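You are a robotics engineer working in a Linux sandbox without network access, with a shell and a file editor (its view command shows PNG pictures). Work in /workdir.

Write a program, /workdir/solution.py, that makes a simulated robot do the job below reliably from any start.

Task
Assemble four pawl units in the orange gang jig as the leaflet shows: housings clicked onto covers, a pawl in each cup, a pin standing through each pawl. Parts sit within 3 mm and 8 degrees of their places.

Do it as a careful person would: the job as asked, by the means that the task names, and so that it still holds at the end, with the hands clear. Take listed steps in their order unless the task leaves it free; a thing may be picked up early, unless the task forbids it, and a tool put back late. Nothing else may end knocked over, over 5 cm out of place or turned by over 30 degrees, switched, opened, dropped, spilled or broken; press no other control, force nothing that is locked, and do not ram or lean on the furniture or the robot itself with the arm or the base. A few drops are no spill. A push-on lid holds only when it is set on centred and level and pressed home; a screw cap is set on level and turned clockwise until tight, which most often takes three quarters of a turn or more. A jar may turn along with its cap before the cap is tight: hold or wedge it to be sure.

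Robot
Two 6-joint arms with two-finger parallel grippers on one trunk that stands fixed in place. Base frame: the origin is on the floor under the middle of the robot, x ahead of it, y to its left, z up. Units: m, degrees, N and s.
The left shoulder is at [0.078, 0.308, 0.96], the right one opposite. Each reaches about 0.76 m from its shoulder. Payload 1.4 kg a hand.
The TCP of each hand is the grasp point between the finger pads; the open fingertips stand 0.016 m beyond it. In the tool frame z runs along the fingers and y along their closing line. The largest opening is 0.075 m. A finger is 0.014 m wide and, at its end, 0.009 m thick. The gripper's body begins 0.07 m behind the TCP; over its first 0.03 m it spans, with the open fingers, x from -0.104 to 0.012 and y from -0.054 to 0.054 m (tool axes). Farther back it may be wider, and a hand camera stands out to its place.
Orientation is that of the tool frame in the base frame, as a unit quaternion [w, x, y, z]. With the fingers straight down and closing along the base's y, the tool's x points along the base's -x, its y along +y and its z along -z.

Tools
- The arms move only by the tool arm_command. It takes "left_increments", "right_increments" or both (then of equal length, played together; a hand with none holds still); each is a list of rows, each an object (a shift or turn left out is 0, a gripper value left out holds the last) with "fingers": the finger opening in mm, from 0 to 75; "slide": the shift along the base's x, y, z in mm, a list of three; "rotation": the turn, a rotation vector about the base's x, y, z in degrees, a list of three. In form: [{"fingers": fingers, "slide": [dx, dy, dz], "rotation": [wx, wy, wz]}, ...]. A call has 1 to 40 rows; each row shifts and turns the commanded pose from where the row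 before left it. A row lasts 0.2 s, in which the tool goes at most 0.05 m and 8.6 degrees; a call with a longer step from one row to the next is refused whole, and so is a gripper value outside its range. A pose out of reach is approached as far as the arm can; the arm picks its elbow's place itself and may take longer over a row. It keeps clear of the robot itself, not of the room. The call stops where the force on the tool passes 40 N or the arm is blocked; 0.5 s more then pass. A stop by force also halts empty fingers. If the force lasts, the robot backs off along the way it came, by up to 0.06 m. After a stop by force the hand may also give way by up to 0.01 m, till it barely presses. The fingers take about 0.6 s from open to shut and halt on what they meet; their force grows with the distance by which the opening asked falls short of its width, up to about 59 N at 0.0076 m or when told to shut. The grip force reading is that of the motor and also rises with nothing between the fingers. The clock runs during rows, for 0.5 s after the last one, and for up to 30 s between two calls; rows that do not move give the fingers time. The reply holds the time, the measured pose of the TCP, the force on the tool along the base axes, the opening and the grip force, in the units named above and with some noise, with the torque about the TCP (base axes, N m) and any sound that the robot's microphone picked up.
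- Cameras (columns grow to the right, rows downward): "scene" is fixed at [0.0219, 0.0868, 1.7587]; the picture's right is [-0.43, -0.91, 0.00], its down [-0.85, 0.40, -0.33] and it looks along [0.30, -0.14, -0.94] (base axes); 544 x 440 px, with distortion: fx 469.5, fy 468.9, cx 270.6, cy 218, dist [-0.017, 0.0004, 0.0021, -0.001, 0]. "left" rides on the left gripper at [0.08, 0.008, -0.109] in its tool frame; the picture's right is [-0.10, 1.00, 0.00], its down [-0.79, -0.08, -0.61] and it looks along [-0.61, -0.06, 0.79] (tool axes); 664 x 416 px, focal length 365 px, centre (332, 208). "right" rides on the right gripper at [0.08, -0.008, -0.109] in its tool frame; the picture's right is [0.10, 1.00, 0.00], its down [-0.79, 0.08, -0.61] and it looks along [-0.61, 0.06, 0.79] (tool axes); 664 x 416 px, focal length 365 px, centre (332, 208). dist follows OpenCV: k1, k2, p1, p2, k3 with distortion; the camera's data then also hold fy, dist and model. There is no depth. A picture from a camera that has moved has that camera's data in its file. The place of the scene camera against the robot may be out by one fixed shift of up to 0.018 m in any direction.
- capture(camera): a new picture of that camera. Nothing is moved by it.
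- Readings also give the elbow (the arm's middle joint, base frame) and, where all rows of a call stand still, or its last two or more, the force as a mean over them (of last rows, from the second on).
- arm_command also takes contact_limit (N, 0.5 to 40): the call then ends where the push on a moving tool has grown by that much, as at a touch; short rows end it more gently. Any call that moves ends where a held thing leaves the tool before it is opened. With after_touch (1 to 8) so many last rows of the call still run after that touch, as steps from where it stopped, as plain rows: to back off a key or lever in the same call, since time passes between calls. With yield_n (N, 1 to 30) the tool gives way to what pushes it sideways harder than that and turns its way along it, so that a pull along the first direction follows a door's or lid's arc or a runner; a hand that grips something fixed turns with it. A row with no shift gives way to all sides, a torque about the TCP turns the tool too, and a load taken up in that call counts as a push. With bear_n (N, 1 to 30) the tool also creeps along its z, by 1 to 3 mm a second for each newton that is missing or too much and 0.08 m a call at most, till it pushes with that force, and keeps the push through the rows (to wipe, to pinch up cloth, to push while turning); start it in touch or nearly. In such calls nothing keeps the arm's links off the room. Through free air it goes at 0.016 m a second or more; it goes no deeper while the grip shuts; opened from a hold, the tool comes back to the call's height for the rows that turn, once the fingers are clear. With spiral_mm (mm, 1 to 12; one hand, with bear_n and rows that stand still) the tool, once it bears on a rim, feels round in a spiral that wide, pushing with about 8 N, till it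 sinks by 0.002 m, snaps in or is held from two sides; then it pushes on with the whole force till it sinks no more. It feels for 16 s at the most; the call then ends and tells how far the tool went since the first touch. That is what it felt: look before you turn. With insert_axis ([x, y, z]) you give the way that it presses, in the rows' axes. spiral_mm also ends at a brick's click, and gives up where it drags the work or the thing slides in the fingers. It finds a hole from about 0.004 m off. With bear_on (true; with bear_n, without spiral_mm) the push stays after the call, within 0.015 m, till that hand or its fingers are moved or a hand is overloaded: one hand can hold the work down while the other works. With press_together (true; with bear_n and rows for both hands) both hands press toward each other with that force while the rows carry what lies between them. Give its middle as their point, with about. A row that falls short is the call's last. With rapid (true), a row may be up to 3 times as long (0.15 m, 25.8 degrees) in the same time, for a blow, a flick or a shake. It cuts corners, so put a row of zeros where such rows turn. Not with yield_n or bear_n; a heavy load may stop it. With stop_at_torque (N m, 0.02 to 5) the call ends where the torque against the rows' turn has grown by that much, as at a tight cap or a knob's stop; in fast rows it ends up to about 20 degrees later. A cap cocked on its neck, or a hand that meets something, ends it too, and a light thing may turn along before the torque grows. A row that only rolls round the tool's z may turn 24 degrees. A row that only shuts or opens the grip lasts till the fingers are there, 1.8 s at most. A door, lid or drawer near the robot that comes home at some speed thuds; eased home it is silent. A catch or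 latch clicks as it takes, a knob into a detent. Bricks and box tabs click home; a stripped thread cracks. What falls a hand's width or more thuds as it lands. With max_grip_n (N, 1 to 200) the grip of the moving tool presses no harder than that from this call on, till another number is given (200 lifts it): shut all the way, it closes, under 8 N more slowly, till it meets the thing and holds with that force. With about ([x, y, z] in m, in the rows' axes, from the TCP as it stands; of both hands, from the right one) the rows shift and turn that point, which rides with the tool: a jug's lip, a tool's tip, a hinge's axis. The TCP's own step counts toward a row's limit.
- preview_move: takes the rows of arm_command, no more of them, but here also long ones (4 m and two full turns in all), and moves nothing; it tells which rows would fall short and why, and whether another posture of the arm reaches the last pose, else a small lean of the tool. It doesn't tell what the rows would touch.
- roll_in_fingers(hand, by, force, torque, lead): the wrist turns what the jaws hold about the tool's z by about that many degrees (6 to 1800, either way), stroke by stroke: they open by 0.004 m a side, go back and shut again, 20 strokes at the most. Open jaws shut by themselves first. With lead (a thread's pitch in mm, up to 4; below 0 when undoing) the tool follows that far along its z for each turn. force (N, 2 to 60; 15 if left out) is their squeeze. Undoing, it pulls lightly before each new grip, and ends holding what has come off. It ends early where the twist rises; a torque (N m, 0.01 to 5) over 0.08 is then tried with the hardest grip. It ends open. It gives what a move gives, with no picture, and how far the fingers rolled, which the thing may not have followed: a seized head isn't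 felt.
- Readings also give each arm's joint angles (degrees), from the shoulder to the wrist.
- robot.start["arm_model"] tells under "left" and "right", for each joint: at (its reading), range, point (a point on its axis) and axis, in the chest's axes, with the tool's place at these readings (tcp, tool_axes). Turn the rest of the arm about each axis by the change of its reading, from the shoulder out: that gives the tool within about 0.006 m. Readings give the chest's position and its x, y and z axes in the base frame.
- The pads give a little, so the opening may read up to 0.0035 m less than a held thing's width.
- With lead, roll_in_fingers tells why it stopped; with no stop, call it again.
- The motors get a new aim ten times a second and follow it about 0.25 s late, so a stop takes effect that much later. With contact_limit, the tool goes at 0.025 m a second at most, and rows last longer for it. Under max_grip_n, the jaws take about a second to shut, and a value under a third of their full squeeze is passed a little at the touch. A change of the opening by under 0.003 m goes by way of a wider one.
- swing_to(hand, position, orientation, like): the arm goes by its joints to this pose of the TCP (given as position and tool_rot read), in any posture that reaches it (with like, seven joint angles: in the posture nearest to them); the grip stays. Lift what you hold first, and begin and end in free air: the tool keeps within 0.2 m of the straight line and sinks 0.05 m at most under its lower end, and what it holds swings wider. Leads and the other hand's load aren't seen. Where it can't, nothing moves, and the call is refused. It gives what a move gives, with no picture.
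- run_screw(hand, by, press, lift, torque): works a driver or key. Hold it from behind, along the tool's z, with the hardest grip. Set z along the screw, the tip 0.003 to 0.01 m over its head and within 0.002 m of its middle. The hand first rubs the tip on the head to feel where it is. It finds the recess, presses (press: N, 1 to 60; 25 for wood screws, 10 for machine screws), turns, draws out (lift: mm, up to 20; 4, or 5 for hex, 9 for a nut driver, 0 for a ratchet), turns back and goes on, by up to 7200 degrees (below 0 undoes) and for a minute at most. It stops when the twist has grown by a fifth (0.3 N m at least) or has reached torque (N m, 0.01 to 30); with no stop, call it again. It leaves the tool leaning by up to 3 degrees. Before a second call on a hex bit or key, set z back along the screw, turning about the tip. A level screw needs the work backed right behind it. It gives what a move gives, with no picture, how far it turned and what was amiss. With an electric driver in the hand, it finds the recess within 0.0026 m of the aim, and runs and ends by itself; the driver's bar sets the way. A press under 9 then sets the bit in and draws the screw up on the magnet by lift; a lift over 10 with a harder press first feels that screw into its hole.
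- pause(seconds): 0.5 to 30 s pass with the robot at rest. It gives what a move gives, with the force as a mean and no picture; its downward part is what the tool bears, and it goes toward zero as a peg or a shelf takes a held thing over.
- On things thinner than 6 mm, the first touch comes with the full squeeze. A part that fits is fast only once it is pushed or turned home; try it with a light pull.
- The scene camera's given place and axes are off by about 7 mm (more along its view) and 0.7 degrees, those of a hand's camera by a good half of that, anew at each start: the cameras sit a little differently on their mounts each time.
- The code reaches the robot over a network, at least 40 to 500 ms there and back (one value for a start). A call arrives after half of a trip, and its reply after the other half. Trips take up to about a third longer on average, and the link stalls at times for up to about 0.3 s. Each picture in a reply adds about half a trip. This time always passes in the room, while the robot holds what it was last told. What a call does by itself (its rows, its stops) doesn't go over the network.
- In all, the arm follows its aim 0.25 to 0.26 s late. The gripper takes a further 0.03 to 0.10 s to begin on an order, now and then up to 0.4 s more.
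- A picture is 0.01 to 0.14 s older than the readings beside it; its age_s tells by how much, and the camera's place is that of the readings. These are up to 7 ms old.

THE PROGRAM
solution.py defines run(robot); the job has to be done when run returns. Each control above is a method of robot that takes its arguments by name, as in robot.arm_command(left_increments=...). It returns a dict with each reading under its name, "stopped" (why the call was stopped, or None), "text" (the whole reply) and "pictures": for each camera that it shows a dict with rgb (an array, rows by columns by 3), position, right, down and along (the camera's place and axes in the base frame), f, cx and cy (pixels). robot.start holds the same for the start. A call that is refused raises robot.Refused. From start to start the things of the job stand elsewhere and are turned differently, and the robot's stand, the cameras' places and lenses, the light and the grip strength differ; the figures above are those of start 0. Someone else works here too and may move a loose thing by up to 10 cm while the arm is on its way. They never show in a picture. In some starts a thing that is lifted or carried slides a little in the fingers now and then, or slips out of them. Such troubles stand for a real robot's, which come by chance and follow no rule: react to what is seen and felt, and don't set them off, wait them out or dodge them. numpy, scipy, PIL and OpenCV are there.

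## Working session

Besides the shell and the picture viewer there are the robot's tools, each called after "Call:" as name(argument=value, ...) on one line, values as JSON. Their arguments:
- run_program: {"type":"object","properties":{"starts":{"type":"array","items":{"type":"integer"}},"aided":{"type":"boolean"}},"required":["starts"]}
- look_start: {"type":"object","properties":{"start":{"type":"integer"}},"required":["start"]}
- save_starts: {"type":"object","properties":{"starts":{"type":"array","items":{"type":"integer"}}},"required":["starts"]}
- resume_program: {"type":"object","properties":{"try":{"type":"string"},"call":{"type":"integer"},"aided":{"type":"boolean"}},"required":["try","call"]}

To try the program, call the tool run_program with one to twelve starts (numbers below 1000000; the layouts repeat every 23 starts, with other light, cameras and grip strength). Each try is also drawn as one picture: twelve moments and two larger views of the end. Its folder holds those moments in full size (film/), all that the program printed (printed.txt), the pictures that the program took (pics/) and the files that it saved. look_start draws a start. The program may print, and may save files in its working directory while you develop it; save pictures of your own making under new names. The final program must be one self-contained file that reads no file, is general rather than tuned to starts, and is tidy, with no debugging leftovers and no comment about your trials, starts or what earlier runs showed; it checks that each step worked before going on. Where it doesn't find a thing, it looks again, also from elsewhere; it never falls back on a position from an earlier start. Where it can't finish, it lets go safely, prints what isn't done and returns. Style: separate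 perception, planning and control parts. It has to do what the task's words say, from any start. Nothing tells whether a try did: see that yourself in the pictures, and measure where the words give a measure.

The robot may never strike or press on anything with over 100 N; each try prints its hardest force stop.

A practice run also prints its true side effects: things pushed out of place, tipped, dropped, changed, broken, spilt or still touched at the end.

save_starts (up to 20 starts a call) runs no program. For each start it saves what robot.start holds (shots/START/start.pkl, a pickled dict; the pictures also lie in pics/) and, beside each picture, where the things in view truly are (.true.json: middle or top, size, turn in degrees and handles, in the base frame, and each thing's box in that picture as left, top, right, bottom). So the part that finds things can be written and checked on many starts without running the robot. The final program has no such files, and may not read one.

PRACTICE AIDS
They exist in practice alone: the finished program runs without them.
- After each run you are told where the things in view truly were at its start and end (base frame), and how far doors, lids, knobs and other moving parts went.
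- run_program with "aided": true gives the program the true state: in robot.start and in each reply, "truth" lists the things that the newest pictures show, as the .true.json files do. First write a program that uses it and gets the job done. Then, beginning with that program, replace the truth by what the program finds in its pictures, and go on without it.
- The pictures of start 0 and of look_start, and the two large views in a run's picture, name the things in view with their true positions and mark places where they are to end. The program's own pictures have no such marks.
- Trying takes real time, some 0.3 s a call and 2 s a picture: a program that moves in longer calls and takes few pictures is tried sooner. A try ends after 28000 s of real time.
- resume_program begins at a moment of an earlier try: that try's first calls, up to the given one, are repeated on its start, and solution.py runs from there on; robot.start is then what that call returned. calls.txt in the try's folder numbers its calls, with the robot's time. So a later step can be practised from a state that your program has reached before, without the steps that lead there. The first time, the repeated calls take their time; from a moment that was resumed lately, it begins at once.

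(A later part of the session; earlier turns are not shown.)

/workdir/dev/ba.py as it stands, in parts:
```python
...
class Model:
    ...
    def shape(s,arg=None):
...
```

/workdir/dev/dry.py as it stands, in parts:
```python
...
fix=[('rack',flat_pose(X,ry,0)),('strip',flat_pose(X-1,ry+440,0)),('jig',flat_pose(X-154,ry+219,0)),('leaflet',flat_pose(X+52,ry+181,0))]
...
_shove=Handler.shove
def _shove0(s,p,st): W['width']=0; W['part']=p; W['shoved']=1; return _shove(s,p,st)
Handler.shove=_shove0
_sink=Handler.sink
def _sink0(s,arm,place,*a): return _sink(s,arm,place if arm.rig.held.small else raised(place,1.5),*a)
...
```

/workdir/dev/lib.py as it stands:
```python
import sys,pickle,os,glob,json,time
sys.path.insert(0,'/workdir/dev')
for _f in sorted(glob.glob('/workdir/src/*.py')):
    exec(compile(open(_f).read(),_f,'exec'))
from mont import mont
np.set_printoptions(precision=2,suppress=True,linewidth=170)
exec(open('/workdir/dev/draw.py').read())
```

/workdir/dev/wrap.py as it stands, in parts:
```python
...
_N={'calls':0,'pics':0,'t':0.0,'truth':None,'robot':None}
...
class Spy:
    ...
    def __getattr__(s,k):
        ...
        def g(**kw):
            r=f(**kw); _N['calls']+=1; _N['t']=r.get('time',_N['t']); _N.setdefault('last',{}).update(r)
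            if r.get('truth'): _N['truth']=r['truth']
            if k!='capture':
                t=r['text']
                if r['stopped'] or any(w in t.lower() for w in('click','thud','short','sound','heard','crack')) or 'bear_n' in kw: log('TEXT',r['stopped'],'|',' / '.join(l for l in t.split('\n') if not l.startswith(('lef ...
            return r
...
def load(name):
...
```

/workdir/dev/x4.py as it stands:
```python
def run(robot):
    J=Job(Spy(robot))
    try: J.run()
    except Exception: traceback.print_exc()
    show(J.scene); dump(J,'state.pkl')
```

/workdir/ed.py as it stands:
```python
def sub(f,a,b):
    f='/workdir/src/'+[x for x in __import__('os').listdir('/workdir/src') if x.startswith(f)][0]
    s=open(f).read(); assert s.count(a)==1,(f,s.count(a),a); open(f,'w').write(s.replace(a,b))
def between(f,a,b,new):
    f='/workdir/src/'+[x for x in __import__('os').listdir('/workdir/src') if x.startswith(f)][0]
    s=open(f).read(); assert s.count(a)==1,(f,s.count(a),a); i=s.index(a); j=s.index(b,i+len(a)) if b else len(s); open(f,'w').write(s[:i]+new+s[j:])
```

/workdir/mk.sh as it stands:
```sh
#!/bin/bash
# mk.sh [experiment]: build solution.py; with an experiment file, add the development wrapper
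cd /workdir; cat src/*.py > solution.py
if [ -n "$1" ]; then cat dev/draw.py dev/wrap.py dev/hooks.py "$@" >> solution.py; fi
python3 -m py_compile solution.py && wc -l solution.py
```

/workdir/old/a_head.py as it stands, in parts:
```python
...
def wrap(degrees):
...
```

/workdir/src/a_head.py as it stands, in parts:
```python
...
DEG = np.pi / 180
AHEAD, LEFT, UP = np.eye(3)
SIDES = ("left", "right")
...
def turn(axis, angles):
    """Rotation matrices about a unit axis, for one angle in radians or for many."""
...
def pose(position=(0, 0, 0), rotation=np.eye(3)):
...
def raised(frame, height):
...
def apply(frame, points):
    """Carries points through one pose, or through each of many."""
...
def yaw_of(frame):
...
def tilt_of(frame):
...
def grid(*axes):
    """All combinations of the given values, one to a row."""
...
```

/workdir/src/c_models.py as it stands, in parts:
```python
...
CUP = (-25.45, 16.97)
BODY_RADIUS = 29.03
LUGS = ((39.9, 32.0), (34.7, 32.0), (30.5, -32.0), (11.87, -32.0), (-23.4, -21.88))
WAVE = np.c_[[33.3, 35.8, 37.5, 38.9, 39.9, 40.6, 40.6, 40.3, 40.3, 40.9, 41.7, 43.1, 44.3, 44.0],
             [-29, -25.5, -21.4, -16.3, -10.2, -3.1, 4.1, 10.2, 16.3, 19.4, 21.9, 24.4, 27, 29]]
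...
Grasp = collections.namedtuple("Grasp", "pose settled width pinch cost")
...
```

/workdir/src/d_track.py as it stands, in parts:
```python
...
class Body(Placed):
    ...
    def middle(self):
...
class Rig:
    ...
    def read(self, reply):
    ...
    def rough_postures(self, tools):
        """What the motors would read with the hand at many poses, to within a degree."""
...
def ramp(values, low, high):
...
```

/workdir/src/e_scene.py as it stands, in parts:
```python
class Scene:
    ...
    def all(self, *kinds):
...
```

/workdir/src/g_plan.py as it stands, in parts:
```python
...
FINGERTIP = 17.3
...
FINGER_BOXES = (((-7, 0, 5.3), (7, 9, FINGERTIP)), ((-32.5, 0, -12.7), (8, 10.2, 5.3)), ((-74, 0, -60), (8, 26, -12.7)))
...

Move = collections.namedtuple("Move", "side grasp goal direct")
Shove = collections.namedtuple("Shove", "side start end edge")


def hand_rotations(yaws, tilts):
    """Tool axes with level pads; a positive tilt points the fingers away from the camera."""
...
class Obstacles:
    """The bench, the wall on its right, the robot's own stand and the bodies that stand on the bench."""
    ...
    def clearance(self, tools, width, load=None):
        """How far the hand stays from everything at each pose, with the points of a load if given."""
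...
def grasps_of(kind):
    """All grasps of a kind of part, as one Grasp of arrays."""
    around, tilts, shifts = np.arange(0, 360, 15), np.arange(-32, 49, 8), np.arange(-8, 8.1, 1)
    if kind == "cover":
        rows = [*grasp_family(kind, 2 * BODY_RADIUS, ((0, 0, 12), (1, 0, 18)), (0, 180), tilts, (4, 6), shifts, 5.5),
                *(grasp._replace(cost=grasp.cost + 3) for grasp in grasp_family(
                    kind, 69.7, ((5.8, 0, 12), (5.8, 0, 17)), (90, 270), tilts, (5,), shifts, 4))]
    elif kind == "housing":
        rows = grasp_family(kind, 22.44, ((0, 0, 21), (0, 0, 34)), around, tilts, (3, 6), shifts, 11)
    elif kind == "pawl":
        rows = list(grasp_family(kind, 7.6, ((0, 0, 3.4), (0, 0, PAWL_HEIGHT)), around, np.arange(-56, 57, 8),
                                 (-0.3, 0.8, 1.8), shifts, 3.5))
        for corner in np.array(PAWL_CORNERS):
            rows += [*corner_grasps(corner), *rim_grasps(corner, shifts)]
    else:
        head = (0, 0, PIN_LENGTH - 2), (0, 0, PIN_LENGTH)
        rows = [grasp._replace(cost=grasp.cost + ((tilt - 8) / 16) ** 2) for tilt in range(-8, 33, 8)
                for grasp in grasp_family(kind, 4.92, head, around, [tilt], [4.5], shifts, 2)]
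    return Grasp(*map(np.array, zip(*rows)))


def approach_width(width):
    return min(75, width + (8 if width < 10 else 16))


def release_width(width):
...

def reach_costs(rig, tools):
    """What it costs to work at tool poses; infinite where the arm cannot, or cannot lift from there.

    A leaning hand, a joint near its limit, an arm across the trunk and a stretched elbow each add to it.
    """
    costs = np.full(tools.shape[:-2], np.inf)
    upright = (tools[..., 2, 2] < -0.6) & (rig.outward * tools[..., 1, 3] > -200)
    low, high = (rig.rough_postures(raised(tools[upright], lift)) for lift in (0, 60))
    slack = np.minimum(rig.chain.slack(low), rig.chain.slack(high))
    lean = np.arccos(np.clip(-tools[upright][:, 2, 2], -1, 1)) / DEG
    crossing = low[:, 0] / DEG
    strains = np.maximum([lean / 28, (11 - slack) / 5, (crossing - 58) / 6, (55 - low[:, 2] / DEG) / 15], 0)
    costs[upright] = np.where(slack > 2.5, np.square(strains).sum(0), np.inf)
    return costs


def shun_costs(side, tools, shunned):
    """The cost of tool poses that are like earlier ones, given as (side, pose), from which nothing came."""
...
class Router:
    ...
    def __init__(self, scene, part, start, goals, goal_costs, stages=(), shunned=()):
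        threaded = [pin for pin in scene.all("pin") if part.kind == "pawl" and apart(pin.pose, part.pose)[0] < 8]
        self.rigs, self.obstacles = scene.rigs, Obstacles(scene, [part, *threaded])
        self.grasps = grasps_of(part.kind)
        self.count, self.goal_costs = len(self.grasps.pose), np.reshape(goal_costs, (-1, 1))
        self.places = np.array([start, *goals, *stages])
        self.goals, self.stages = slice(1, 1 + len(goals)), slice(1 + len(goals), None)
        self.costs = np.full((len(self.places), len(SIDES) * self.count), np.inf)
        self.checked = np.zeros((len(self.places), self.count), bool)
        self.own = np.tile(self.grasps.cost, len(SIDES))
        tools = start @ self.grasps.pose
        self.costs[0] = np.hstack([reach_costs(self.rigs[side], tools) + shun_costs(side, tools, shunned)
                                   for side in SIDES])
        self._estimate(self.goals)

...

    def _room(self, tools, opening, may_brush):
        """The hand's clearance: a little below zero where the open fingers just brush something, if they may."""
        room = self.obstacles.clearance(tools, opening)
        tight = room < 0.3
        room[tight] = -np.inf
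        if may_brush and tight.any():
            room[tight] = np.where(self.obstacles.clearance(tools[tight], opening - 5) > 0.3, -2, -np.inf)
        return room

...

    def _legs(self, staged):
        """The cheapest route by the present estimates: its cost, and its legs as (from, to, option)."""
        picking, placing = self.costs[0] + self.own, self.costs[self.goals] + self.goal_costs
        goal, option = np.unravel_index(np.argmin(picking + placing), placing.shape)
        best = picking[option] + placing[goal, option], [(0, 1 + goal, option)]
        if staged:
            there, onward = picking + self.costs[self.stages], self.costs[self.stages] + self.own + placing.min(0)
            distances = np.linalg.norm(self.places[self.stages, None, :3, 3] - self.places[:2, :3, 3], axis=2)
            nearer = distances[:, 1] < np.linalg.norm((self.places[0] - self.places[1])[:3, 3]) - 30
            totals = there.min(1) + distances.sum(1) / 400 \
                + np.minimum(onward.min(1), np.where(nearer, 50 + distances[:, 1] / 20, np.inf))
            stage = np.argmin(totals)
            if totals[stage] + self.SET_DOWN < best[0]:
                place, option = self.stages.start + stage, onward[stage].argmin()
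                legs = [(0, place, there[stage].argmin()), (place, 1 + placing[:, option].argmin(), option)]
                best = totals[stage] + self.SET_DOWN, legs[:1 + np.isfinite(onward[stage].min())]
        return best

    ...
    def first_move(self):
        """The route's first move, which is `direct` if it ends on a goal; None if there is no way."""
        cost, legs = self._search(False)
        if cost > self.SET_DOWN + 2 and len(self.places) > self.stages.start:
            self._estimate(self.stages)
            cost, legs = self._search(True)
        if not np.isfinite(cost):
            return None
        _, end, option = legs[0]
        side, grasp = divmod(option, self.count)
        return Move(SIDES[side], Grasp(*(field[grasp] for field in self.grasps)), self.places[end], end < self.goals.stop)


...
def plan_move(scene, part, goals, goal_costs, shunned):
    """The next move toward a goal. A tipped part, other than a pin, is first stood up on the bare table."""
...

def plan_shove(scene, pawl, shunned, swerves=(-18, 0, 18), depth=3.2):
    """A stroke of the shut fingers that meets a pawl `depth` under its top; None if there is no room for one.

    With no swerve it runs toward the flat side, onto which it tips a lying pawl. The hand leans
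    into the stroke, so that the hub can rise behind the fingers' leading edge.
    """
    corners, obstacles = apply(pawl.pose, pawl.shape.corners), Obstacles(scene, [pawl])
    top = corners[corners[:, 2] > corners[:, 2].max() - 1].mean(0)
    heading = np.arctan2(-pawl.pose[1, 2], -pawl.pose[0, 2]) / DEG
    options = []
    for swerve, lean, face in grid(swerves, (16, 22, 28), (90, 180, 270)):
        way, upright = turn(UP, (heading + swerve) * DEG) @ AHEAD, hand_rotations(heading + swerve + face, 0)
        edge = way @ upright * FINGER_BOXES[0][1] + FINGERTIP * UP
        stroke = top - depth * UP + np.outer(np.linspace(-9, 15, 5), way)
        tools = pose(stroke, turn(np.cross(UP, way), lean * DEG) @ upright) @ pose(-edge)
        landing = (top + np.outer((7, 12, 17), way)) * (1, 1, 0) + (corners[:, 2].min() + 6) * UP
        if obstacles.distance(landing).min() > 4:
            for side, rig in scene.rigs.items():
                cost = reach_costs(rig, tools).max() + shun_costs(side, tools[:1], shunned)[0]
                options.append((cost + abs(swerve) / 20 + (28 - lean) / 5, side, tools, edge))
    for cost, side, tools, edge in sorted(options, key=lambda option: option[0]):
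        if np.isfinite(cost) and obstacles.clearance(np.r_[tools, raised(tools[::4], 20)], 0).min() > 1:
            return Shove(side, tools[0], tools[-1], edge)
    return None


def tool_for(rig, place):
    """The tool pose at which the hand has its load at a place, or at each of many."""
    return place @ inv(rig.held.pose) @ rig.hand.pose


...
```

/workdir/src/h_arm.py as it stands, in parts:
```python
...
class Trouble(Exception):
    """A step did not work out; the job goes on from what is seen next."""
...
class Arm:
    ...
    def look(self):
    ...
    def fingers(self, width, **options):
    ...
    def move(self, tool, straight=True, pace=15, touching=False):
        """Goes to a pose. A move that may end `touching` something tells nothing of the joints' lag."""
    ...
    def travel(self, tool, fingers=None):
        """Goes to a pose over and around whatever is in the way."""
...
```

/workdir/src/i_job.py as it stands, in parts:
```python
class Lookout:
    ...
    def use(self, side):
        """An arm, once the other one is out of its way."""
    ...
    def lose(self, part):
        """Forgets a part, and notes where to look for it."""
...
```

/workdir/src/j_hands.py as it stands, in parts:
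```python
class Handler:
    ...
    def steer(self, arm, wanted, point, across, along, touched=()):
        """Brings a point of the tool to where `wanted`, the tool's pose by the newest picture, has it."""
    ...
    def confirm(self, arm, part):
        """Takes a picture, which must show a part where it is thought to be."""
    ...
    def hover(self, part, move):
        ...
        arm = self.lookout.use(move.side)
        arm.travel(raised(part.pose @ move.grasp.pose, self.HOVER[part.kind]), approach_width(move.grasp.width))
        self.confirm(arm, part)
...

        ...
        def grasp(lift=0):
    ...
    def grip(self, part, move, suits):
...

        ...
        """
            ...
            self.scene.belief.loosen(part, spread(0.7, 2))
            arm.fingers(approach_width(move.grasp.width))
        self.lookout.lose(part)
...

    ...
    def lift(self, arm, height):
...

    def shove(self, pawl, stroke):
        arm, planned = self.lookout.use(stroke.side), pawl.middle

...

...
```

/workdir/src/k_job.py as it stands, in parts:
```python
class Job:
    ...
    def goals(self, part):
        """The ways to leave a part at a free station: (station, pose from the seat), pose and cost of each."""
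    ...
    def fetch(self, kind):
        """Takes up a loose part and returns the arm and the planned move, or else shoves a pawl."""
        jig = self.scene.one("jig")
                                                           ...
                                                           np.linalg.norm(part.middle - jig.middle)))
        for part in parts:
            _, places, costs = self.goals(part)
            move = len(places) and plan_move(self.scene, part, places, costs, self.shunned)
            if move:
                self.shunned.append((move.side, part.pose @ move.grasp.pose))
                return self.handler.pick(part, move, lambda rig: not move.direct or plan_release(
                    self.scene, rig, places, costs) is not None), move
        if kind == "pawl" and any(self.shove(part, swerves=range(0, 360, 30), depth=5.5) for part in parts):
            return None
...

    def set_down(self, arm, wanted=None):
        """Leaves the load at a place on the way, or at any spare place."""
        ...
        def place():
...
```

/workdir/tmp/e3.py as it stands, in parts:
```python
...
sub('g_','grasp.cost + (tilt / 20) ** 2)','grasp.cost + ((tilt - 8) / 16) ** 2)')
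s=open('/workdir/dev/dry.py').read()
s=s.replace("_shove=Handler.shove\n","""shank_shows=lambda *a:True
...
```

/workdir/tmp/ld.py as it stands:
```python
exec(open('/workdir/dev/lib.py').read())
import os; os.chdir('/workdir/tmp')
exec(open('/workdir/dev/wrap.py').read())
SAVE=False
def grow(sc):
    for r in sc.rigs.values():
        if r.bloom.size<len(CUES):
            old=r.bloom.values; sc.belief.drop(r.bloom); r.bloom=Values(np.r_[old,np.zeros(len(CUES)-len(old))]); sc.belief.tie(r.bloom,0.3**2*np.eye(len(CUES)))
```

```bash
cd /workdir; python3 tmp/r3.py; grep -h "  housing" runs/027_start20/log.txt runs/028_start66/log.txt | head -8;  python3 - <<'EOF'
import json,glob
for n in (20,):
  for f in glob.glob(f'/workdir/shots/{n}/pics/000_*.true.json'):
    t=json.load(open(f)); t=t if isinstance(t,list) else t['things']
    print(n,[(x['name'],[round(1000*v) for v in x['centre']],x['yaw']) for x in t if 'hous' in x['name']])
EOF
ls shots/ | tr '\n' ' '; ls runs/036_start112/film | head -20
```

```text
jig [437.  11.  -0.] yaw -1.5 tilt 0.0
rack [ 586.2 -212.9   -0.6] yaw -1.4 tilt 0.2
strip [597.6 227.   -0.2] yaw -1.4 tilt 0.2
housing [771.9 262.   -0.1] yaw -167.0 tilt 0.1
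leaflet [ 660. -105.    0.] yaw 6.0 tilt 0.0
pin [ 584.5 -278.9    7.2] yaw -1.4 tilt 0.9
pin [ 585.6 -234.9    7.3] yaw -1.4 tilt 0.7
pin [ 586.6 -191.     7.4] yaw -1.4 tilt 0.7
pin [ 587.7 -147.     7.5] yaw -1.4 tilt 0.4
cover [487.7 -40.8  17.9] yaw -1.5 tilt 0.0
cover [385.7 -37.3  19.3] yaw -3.1 tilt 2.1
cover [386.7  62.1  19.3] yaw -1.3 tilt 3.3
cover [490.7  59.   17.9] yaw -1.1 tilt 3.4
housing [386.4  62.4  36.8] yaw -1.1 tilt 0.1
housing [383.8 -37.9  36.8] yaw -0.8 tilt 0.1
housing [490.5  59.7  36.7] yaw -1.1 tilt 0.2
errors [ 1.55 -0.38 -0.75 -0.49  0.69  0.26] table [739.43]
40 3 28 0 q3 [nan nan nan nan] q [ 2. nan nan nan 90.  0.] camera low 47.3 clear [21.1]
40 1 30 4 q3 [nan nan nan nan] q [ 2. nan nan nan 90.  0.] camera low 53.4 clear [27.2]
40 -1 30 4 q3 [nan nan nan nan] q [ 2. nan nan nan 90.  0.] camera low 54.9 clear [28.7]
44 3 28 0 q3 [nan nan nan nan] q [ 2. nan nan nan 90.  0.] camera low 36.6 clear [17.7]
44 1 30 4 q3 [nan nan nan nan] q [ 2. nan nan nan 90.  0.] camera low 42.8 clear [23.7]
44 -1 30 4 q3 [nan nan nan nan] q [ 2. nan nan nan 90.  0.] camera low 44.3 clear [25.1]
48 3 28 0 q3 [nan nan nan nan] q [ 2. nan nan nan 90.  0.] camera low 25.7 clear [7.5]
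48 1 30 4 q3 [nan nan nan nan] q [ 2. nan nan nan 90.  0.] camera low 32.1 clear [13.4]
48 -1 30 4 q3 [nan nan nan nan] q [ 2. nan nan nan 90.  0.] camera low 33.4 clear [14.7]
50 3 28 0 q3 [nan nan nan nan] q [ 2. nan nan nan 90.  0.] camera low 20.3 clear [2.5]
50 1 30 4 q3 [nan nan nan nan] q [ 2. nan nan nan 90.  0.] camera low 26.6 clear [8.3]
50 -1 30 4 q3 [nan nan nan nan] q [ 2. nan nan nan 90.  0.] camera low 27.9 clear [9.5]
52 3 28 0 q3 [nan nan nan nan] q [ 2. nan nan nan 90.  0.] camera low 14.8 clear [-2.2]
52 1 30 4 q3 [nan nan nan nan] q [ 2. nan nan nan 90.  0.] camera low 21.2 clear [3.3]
52 -1 30 4 q3 [nan nan nan nan] q [ 2. nan nan nan 90.  0.] camera low 22.4 clear [4.4]
56 3 28 0 q3 [36. 36. 36. 34.] q [ 2. 81. 36.  8. 90.  0.] camera low 3.7 clear [-10.3]
56 1 30 4 q3 [36. 36. 35. 32.] q [ 2. 80. 36.  9. 90.  0.] camera low 10.2 clear [-5.9]
56 -1 30 4 q3 [38. 38. 37. 34.] q [ 2. 79. 38.  8. 90.  0.] camera low 11.3 clear [-5.]
60 3 28 0 q3 [47. 47. 48. 47.] q [ 2. 77. 47. -3. 90.  0.] camera low -7.3 clear [-15.]
60 1 30 4 q3 [47. 47. 47. 46.] q [ 2. 76. 47. -2. 90.  0.] camera low -0.9 clear [-12.3]
60 -1 30 4 q3 [48. 49. 49. 47.] q [ 2. 75. 48. -3. 90.  0.] camera low 0.1 clear [-12.7]
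[29 94s]   housing [344.8 394.8  17.2] z0 0.04 yaw 78.3 tilt 0.1 
[29 94s]   housing [364.4 155.8  17.1] z0 -0.08 yaw 91.8 tilt 0.0 
[29 94s]   housing [473.3 311.6  17.2] z0 -0.02 yaw -0.6 tilt 0.0 
[29 94s]   housing [769.4 260.7  17.1] z0 -0.04 yaw -167.2 tilt 0.0 
[89 237s]   housing [344.7 394.3  17.2] z0 0.04 yaw 78.2 tilt 0.0 
[89 237s]   housing [364.1 155.1  17.1] z0 -0.1 yaw 91.8 tilt 0.1 
[89 237s]   housing [473.1 310.9  17.1] z0 -0.05 yaw -0.7 tilt 0.1 
[89 237s]   housing [769.2 259.9  17.1] z0 -0.03 yaw -167.2 tilt 0.2 
20 [('small housing', [364, 163, 757], 93.0), ('small housing', [338, 402, 757], 80.0), ('small housing', [767, 279, 757], -166.0), ('small housing', [469, 322, 757], 1.0)]
20 [('small housing', [364, 163, 757], 93.0), ('small housing', [338, 402, 757], 80.0), ('small housing', [767, 279, 757], -166.0), ('small housing', [469, 322, 757], 1.0)]
20 [('small housing', [364, 163, 757], 93.0), ('small housing', [338, 402, 757], 80.0), ('small housing', [767, 279, 757], -166.0), ('small housing', [469, 322, 757], 1.0)]
0 1 10 11 12 13 14 15 16 17 18 19 2 20 21 22 23 24 27 28 29 3 31 33 35 36 38 4 44 46 47 5 51 54 56 58 59 6 61 67 7 8 9 00_0s.png
01_59s.png
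02_117s.png
03_220s.png
04_346s.png
05_551s.png
06_832s.png
07_1037s.png
08_1292s.png
09_1690s.png
10_2086s.png
11_2499s.png
```

```bash
cd /workdir; cat > tmp/e62.py <<'EOF'
from ed import *
sub('g','''Move = collections.namedtuple("Move", "side grasp goal direct")
Shove = collections.namedtuple("Shove", "side start end edge")
''','''Move = collections.namedtuple("Move", "side grasp opening goal direct")
Stroke = collections.namedtuple("Stroke", "side start end edge")
''')
sub('g','np.arange(0, 360, 15), np.arange(-32, 49, 8), np.arange(-8, 8.1, 1)','np.arange(0, 360, 15), np.r_[-32:25:8, 28:53:4], np.arange(-8, 8.1, 1)')
sub('g','''def approach_width(width):
    return min(75, width + (8 if width < 10 else 16))
''','''def approach_widths(width):
    """How far the fingers open to go round a part: as a rule, and where there is less and less room."""
    return np.minimum(75, np.add(width, (8, 5.5, 3.5) if width < 10 else (16, 10, 6)))
''')
sub('g','def reach_costs(rig, tools):','def reach_costs(rig, tools, most_lean=53):')
sub('g','upright = (tools[..., 2, 2] < -0.6) &','upright = (tools[..., 2, 2] < -np.cos(most_lean * DEG)) &')
between('g','    def _room(self','    def _legs(self','''    def _tightness(self, tools, opening, lifts):
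        room = np.array([self.obstacles.clearance(raised(tools, lift), opening) for lift in lifts])
        return np.where(room > 0.3, 1.2 * np.exp(-np.maximum(room, 0) / 1.5), np.inf).sum(0)

    def _check(self, place, ranking):
        """Adds the cost of tight clearance to the likeliest grasps at a place that are still unchecked."""
        ranking = np.where(self.checked[place], np.inf, ranking.reshape(len(SIDES), -1).min(0))
        batch = np.argsort(ranking)[:12]
        for width in set(self.grasps.width[batch]):
            chosen = batch[np.isfinite(ranking[batch]) & (self.grasps.width[batch] == width)]
            if len(chosen):
                tools = self.places[place] @ (self.grasps.settled if place else self.grasps.pose)[chosen]
                openings = [release_width(width)] if place else approach_widths(width)
                costs = [self._tightness(tools, opening, (0, 4, 10, 22)) + 3 * rank
                         for rank, opening in enumerate(openings)] + self._tightness(tools, width, [0])
                self.costs[place].reshape(len(SIDES), -1)[:, chosen] += costs.min(0)
                self.checked[place, chosen] = True
                if not place:
                    self.openings[chosen] = openings[costs.argmin(0)]

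''')
sub('g','''        self.own = np.tile(self.grasps.cost, len(SIDES))
''','''        self.own, self.openings = np.tile(self.grasps.cost, len(SIDES)), np.zeros(self.count)
''')
sub('g','''        return Move(SIDES[side], Grasp(*(field[grasp] for field in self.grasps)), self.places[end], end < self.goals.stop)
''','''        return Move(SIDES[side], Grasp(*(field[grasp] for field in self.grasps)), self.openings[grasp],
                    self.places[end], end < self.goals.stop)
''')
between('g','def plan_shove(','def tool_for(','''def level_way(heading):
    return turn(UP, heading * DEG) @ AHEAD


def plan_stroke(scene, part, point, span, headings, leans, shunned):
    """The cheapest level stroke of the shut fingers' leading edge through a point; None if there is no room.

    The hand leans into the stroke. `headings` and `leans` hold the choices with their costs.
    """
    options, obstacles = [], Obstacles(scene, [part])
    for heading, lean, face in itertools.product(headings, leans, (90, 180, 270)):
        way, upright = level_way(heading), hand_rotations(heading + face, 0)
        edge, rotation = way @ upright * FINGER_BOXES[0][1] + FINGERTIP * UP, turn(np.cross(UP, way), lean * DEG)
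        tools = pose(point + np.outer(np.linspace(*span, 5), way), rotation @ upright) @ pose(-edge)
        for side, rig in scene.rigs.items():
            cost = reach_costs(rig, tools, lean + 1).max() + shun_costs(side, tools[:1], shunned)[0]
            options.append((cost + headings[heading] + leans[lean], side, tools, edge))
    for cost, side, tools, edge in sorted(options, key=lambda option: option[0]):
        if np.isfinite(cost) and obstacles.clearance(np.r_[tools, raised(tools[::4], 20)], 0).min() > 1:
            return Stroke(side, tools[0], tools[-1], edge)
    return None


def plan_shove(scene, pawl, shunned):
    """A stroke that pushes a pawl out of an awkward place; best toward its flat side, onto which it may tip."""
    corners, obstacles = apply(pawl.pose, pawl.shape.corners), Obstacles(scene, [pawl])
    top, headings = corners[corners[:, 2] > corners[:, 2].max() - 1].mean(0), {}
    for swerve in range(-180, 180, 30):
        heading = np.arctan2(-pawl.pose[1, 2], -pawl.pose[0, 2]) / DEG + swerve
        landing = (top + np.outer((7, 12, 17), level_way(heading))) * (1, 1, 0) + (corners[:, 2].min() + 6) * UP
        if obstacles.distance(landing).min() > 4:
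            headings[heading] = abs(swerve) / 20
    return plan_stroke(scene, pawl, top - 5.5 * UP, (-9, 15), headings, {28: 0, 22: 1.2, 16: 2.4}, shunned)


def plan_drag(scene, shell, shunned):
    """A stroke that draws a cover or housing by its bore to where it lies nearer and freer."""
    skin, obstacles, headings = apply(shell.pose, shell.shape.skin), Obstacles(scene, [shell]), {}
    for heading, length in grid(range(0, 360, 15), (35, 65)):
        shift = length * level_way(heading)
        rooms = [obstacles.distance(skin + share * shift).min() for share in (0.3, 0.65, 1)]
        distance = min(np.linalg.norm(shell.middle + shift - rig.chain.points[0] * (1, 1, 0))
                       for rig in scene.rigs.values())
        if min(rooms) > 2:
            headings.setdefault(length, {})[heading] = max(distance - 500, 0) / 10 + 4 * ramp(rooms[-1], 25, 0)
    bore = apply(shell.pose, (BORE_TOPS[shell.kind] - 4) * UP)
    strokes = (plan_stroke(scene, shell, bore, (-1, length), headings[length], dict.fromkeys((40, 48, 55, 62), 0),
                           shunned) for length in sorted(headings, reverse=True))
    return next(filter(None, strokes), None)


''')
sub('c','''BODY_RADIUS = 29.03
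''','''BODY_RADIUS = 29.03
BORE_TOPS = {"cover": 13.7, "housing": 34.35}
''')
sub('j','self.HOVER[part.kind]), approach_width(move.grasp.width))','self.HOVER[part.kind]), move.opening)')
sub('j','arm.fingers(approach_width(move.grasp.width))','arm.fingers(move.opening)')
between('j','    def shove(self',None,'''    def shove(self, part, stroke):
        arm, planned = self.lookout.use(stroke.side), part.middle

        def at(tool, lift=0):
            return pose(part.middle - planned + lift * UP) @ tool

        arm.travel(at(stroke.start, 30), 0)
        self.confirm(arm, part)
        arm.move(at(stroke.start, 3 if part.small else 7), pace=7)
        arm.look()
        self.steer(arm, lambda: at(stroke.start), stroke.edge, 2, 0.9)
        self.lookout.lose(part)
        if part.small:
            arm.shift((stroke.end - stroke.start)[:3, 3], 8)
        else:
            arm.move(at(stroke.end, -1), pace=5, touching=True)
        self.lift(arm, 30)
''')
sub('k','''        """Takes up a loose part and returns the arm and the planned move, or else shoves a pawl."""''','''        """Takes up a loose part and returns the arm and the planned move, or else shoves one to a better place."""''')
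between('k','''        if kind == "pawl" and any(self.shove''','''    def set_down''','''        for part in parts:
            stroke = kind != "pin" and (plan_shove if part.small else plan_drag)(self.scene, part, self.shunned)
            if stroke:
                self.shunned.append((stroke.side, stroke.start))
                return self.handler.shove(part, stroke)
        raise Trouble("no %s can be picked up" % kind)

''')
EOF
PYTHONPATH=. python3 tmp/e62.py && ./mk.sh dev/x4.py; export OMP_NUM_THREADS=1 OPENBLAS_NUM_THREADS=1; grep -n "approach_width\b" src/*.py dev/*.py
cat > tmp/m7.py <<'EOF'
exec(open('/workdir/tmp/ld.py').read())
def fmt(x): return f"{x[:3,3].round(1)} yaw {yaw_of(x):.1f} tilt {float(tilt_of(x)):.1f}"
for f,kind,key in (('038_start39/state.pkl','cover',lambda b:-b.middle[0]),('038_start45/state.pkl','cover',lambda b:-b.middle[1]),('038_start36/state.pkl','cover',lambda b:-b.middle[1]),('038_start37/state.pkl','cover',lambda b:-b.middle[0]),('036_start112/ck*','housing',lambda b:-b.middle[0]),('037_start93/ck562.pkl','pawl',lambda b:not b.loose)):
    J=load(sorted(glob.glob('/workdir/runs/'+f))[0]); sc=J.scene
    if kind=='housing':
        for st,u in enumerate(J.units):
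            if not u: u['cover']=None
    part=min(sc.all(kind),key=key); print(f,fmt(part.pose))
    _,pl,co=J.goals(part); t=time.time(); mv=plan_move(sc,part,pl,co,[])
    if mv:
        T=part.pose@mv.grasp.pose; print('  move',round(time.time()-t,1),mv.side,mv.grasp.width,mv.opening,mv.direct,T[:3,2],(sc.rigs[mv.side].rough_postures(T)/DEG).round(),Obstacles(sc,[part]).clearance(T[None],mv.opening))
    t=time.time(); st=(plan_shove if part.small else plan_drag)(sc,part,[])
    if st: print('  stroke',round(time.time()-t,1),st.side,st.edge,st.start[:3,2],(st.end-st.start)[:3,3],(sc.rigs[st.side].rough_postures(np.array([st.start,st.end]))/DEG).round(),Obstacles(sc,[part]).clearance(np.array([st.start,st.end]),0))
EOF
python3 tmp/m7.py
```

```text
2959 solution.py
038_start39/state.pkl [ 701.1 -324.     0. ] yaw 90.2 tilt 0.0
  stroke 4.5 right [ 0.   9.  17.3] [ 0.62  0.17 -0.77] [-63.75 -17.08   0.  ] [[   1.   63.   70.    8.   81. -100.]
 [  -1.   51.   95.   -5.   80. -102.]] [4.27 5.21]
038_start45/state.pkl [477.3  37.4   0.2] yaw 36.5 tilt 0.0
  move 1.5 left 58.06 64.06 True [ 0.22  0.16 -0.96] [ 34.  59.  65.  51. 104.  72.] [1.48]
  stroke 2.3 right [ 7.   0.  17.3] [-0.17  0.62 -0.77] [ 17.08 -63.75   0.  ] [[ 30.  63.  61.  46.  52. -71.]
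 [ 22.  61.  64.  50.  51. -80.]] [9.94 7.01]
038_start36/state.pkl [461.4 -72.1   0.1] yaw -53.2 tilt 0.0
  move 1.1 right 69.7 75.0 True [ 0.11  0.08 -0.99] [28. 56. 70. 44. 89. -6.] [0.9]
  stroke 3.3 right [ 7.  -0.  17.3] [-0.32  0.56 -0.77] [ 18.   -31.18   0.  ] [[  19.   60.   67.   60.   50. -101.]
 [  15.   63.   61.   66.   51. -107.]] [9.8  6.62]
038_start37/state.pkl [ 677.9 -283.9    0.1] yaw 5.1 tilt 0.0
  move 0.3 right 58.06 74.06 True [ 0.58  0.05 -0.81] [ 1. 68. 53. 21. 87. -4.] [6.54]
  stroke 3.4 right [-0.  -9.  17.3] [ 0.64 -0.   -0.77] [-66.   0.   0.] [[ -3.  60.  76.   1.  87.  87.]
 [ -4.  49. 100. -11.  87.  87.]] [9.75 5.11]
036_start112/ck* [771.9 264.1  -0.5] yaw -167.0 tilt 0.2
  stroke 4.8 left [ 0.   9.  17.3] [ 0.82 -0.   -0.57] [-66.   0.   0.] [[ -2.  76.  52.  -2.  89.  89.]
 [ -2.  61.  84. -19.  88.  89.]] [27.38 12.68]
037_start93/ck562.pkl [622.1 209.1   5.7] yaw 90.8 tilt 107.3
  move 9.4 left 3.16 8.66 False [ 0.36  0.32 -0.88] [ 13.  61.  64.  35. 113.  89.] [0.5]
```

```bash
cd /workdir; python3 - <<'EOF'
s=open('dev/dry.py').read()
s=s.replace("def _shove0(s,p,st): W['width']=0; W['part']=p; W['shoved']=1; return _shove(s,p,st)","""def _shove0(s,p,st):
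    W['width']=0; W['part']=p; W['shoved']=int(p.small); T=pose((st.end-st.start)[:3,3])@p.pose; _shove(s,p,st)
    if not p.small: fix.append((p.kind,T))""")
open('dev/dry.py','w').write(s)
EOF
export OMP_NUM_THREADS=1 OPENBLAS_NUM_THREADS=1
MAXT=4 python3 dev/dry.py 16 0 /workdir/runs/038_start39/state.pkl 2>&1 | tail -3 &  MAXT=4 python3 dev/dry.py 20 0 2>&1 | tail -3; wait; grep -h "SHOVE\|COLL\|GRIP [ch]" tmp/dry/16_0/log.txt tmp/dry/20_0/log.txt; grep -h -B3 COLL tmp/dry/17_0/log.txt tmp/dry/14_0/log.txt | cut -c1-200
```

```text
16 0 X 545 ry -266 done [4, 4, 4, 4] calls 761 t 1242 cpu 146 grips 17 shove 0 coll 1 moved 0 | 
20 0 X 597 ry -200 done [4, 4, 4, 4] calls 865 t 1394 cpu 169 grips 20 shove 1 coll 0 moved 0 | 
[24 44s] GRIP cover [ 375.8 -270.6    0.2] yaw -25.3 tilt 0.1 right True w 58 tip [ 1.6  0.  11.2] roll 0 goal [346.6   9.7  17.6] yaw -1.8 tilt 0.1 lean 16 16
[45 78s] GRIP cover [ 344.7 -371.2    0.1] yaw -95.3 tilt 0.0 right True w 58 tip [ 1.6  0.  11.2] roll 0 goal [346.6   9.7  17.6] yaw -1.8 tilt 0.1 lean 16 16
[67 114s] GRIP cover [ 701.1 -324.     0. ] yaw 90.2 tilt 0.0 right False w 70 tip [ 5.8 -2.9 10.5] roll 0 goal [ 429.6 -246.     0. ] yaw 90.0 tilt 0.0 lean 36 36
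[92 159s] GRIP cover [ 429.7 -246.     0. ] yaw 90.0 tilt 0.0 right True w 58 tip [ 1.6  0.  11.2] roll 0 goal [346.6   9.7  17.6] yaw -1.8 tilt 0.1 lean 16 16
[112 192s] GRIP cover [ 407.2 -488.9    0. ] yaw 16.1 tilt 0.0 right True w 58 tip [ 1.6  0.  11.2] roll 0 goal [346.6   9.7  17.6] yaw -1.8 tilt 0.1 lean 16 16
[134 230s] GRIP housing [483.  112.5  -0.2] yaw 144.0 tilt 0.1 left True w 22 tip [ 0.   0.  21.5] roll 0 goal [346.7   9.7  36.9] yaw -1.8 tilt 0.1 lean 0 0
[155 271s] GRIP housing [355.9 142.1  -0. ] yaw -10.8 tilt 0.0 left True w 22 tip [ 0.   0.  21.5] roll 0 goal [343.5 -90.2  36.9] yaw -1.8 tilt 0.1 lean 0 0
[176 305s] GRIP housing [321.8 287.3   0.1] yaw -23.8 tilt 0.1 left True w 22 tip [ 0.   0.  21.5] roll 0 goal [450.6   6.4  36.6] yaw -1.8 tilt 0.1 lean 0 0
[196 338s] GRIP housing [449.4 304.5   0.1] yaw 170.5 tilt 0.0 left True w 22 tip [-0.4 -1.6 21.7] roll 0 goal [447.5 -93.5  36.6] yaw -1.8 tilt 0.1 lean 16 16
[257 445s] COLLIDE left 0.0 [423.  30.  70.] w 6.6
[28 55s] GRIP cover [ 443.1 -118.6    0. ] yaw 83.0 tilt 0.0 right True w 58 tip [ 1.6  0.  11.2] roll 0 goal [391.   69.   17.4] yaw 0.0 tilt 0.0 lean 16 16
[49 89s] GRIP cover [ 473.9 -212.4    0. ] yaw -89.0 tilt 0.0 right True w 58 tip [ 1.6  0.  11.2] roll 0 goal [391.   69.   17.4] yaw 0.0 tilt 0.0 lean 16 16
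[71 125s] GRIP cover [ 365.9 -244.     0. ] yaw 66.0 tilt 0.0 right True w 58 tip [ 1.6  0.  11.2] roll 0 goal [391.   69.   17.4] yaw 0.0 tilt 0.0 lean 16 16
[93 161s] GRIP cover [ 500.7 -380.5    0. ] yaw 80.0 tilt 0.0 right False w 58 tip [ 0.5  0.  11. ] roll 0 goal [ 406.2 -177.4    0. ] yaw -60.0 tilt 0.0 lean 0 0
[116 199s] GRIP cover [ 406.2 -177.3    0. ] yaw -60.0 tilt 0.0 left True w 58 tip [ 2.4  0.  11.5] roll 0 goal [495.   69.   17.4] yaw 0.0 tilt 0.0 lean 28 28
[139 241s] GRIP housing [364.1 160.7   0. ] yaw 93.0 tilt 0.0 left True w 22 tip [ 0.   0.  21.5] roll 0 goal [391.   69.   36.7] yaw 0.0 tilt 0.0 lean 0 0
[159 272s] GRIP housing [466.7 322.    0. ] yaw 1.0 tilt 0.0 left True w 22 tip [ 0.   0.  21.5] roll 0 goal [391.  -31.   36.7] yaw 0.0 tilt 0.0 lean 0 0
[180 305s] GRIP housing [337.6 399.7   0. ] yaw 80.0 tilt 0.0 left True w 22 tip [ 0.   0.  21.5] roll 0 goal [495.   69.   36.7] yaw 0.0 tilt 0.0 lean 0 0
[200 338s] SHOVE [769.2 279.6   0. ] yaw -166.0 tilt 0.0 left [-0.   9.  17.3] lean 62 [-63.75  17.08   0.  ]
[222 385s] GRIP housing [705.5 296.6   0. ] yaw -166.0 tilt 0.0 left False w 22 tip [-3.7  1.  22.9] roll 0 goal [ 412.  -185.2    0. ] yaw 150.0 tilt 0.0 lean 40 40
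[245 422s] GRIP housing [ 412.  -185.2    0. ] yaw 150.0 tilt 0.0 right True w 22 tip [-0.2  0.8 21.6] roll 0 goal [495.  -31.   36.7] yaw 0.0 tilt 0.0 lean 8 8
[373 614s] look left 0.0s shift [0. 0.] lea0.90/100 str0.90/100 rac0.90/100 jig0.90/100 pin0.90/100 pin0.90/100 pin0.90/100 pin0.90/100 cov0.90/100 cov0.90/100 cov0.90/100 cov0.90/100 hou0.90/100 hou0
[373 614s] DOWN [ 2.4 -0.5  0.3] yaw 0.5 tilt 0.4 inhand [ 2.1 -1.5 22.9] w 2.2
[374 616s] fingers 6.8 6.8 jitter [0. 0. 0.]
[374 616s] COLLIDE left -1.1 [306. 315.  21.] w 6.8
--
[775 1226s] look left 0.0s shift [0. 0.] lea0.90/100 str0.90/100 rac0.90/100 jig0.90/100 cov0.90/100 cov0.90/100 cov0.90/100 cov0.90/100 hou0.90/100 hou0.90/100 hou0.90/100 hou0.90/100 pin0.90/100 paw
[778 1229s] creep True n 3 from [-0. -0.  3.] to [-0.3  0.1  0.4]
[779 1229s] look left 0.0s shift [0. 0.] lea0.90/100 str0.90/100 rac0.90/100 jig0.90/100 cov0.90/100 cov0.90/100 cov0.90/100 cov0.90/100 hou0.90/100 hou0.90/100 hou0.90/100 hou0.90/100 pin0.90/100 paw
[779 1229s] COLLIDE left 0.0 [409. 128.  71.] w 15.6
[780 1233s] carried [-0.1 -0.   0.   0.   0.  -0. ]
[780 1233s] COLLIDE left 0.0 [409. 128.  72.] w 15.6
--
[292 492s] look left 0.0s shift [0. 0.] lea0.90/100 str0.90/100 rac0.90/100 jig0.90/100 pin0.90/100 pin0.90/100 pin0.90/100 pin0.90/100 cov0.90/100 cov0.90/100 cov0.90/100 cov0.90/100 hou0.90/100 hou0
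[295 495s] creep True n 3 from [ 0. -0.  3.] to [-0.4 -0.   0.3]
[296 495s] look left 0.0s shift [0. 0.] lea0.90/100 str0.90/100 rac0.90/100 jig0.90/100 pin0.90/100 pin0.90/100 pin0.90/100 pin0.90/100 cov0.90/100 cov0.90/100 cov0.90/100 cov0.90/100 hou0.90/100 hou0
[296 495s] COLLIDE left 0.0 [543. 307.  31.] w 6.6
[297 497s] fingers 0 6.6 jitter [0. 0. 0.]
[298 497s] look left 0.0s shift [0. 0.] lea0.90/100 str0.90/100 rac0.90/100 jig0.90/100 pin0.90/100 pin0.90/100 pin0.90/100 pin0.90/100 cov0.90/100 cov0.90/100 cov0.90/100 cov0.90/100 hou0.90/100 hou0
[298 497s] GRIPPED w 6.6 [ 0.3 -0.1 -0.4  0.1  0.2 -0. ]
[298 497s] COLLIDE left 0.0 [543. 307.  33.] w 6.6
```

```bash
cd /workdir; python3 - <<'EOF'
s=open('dev/wrap.py').read()
s=s.replace("            r=f(**kw); _N['calls']+=1;","            if _N['calls']>_N.get('cap',1e9): raise RuntimeError('call cap')\n            r=f(**kw); _N['calls']+=1;")
open('dev/wrap.py','w').write(s)
s=open('dev/x4.py').read()
open('dev/x4.py','w').write("_N['cap']=1500\n"+s)
EOF
./mk.sh dev/x4.py; cp -r src src_bak7
```

```text
2961 solution.py
```

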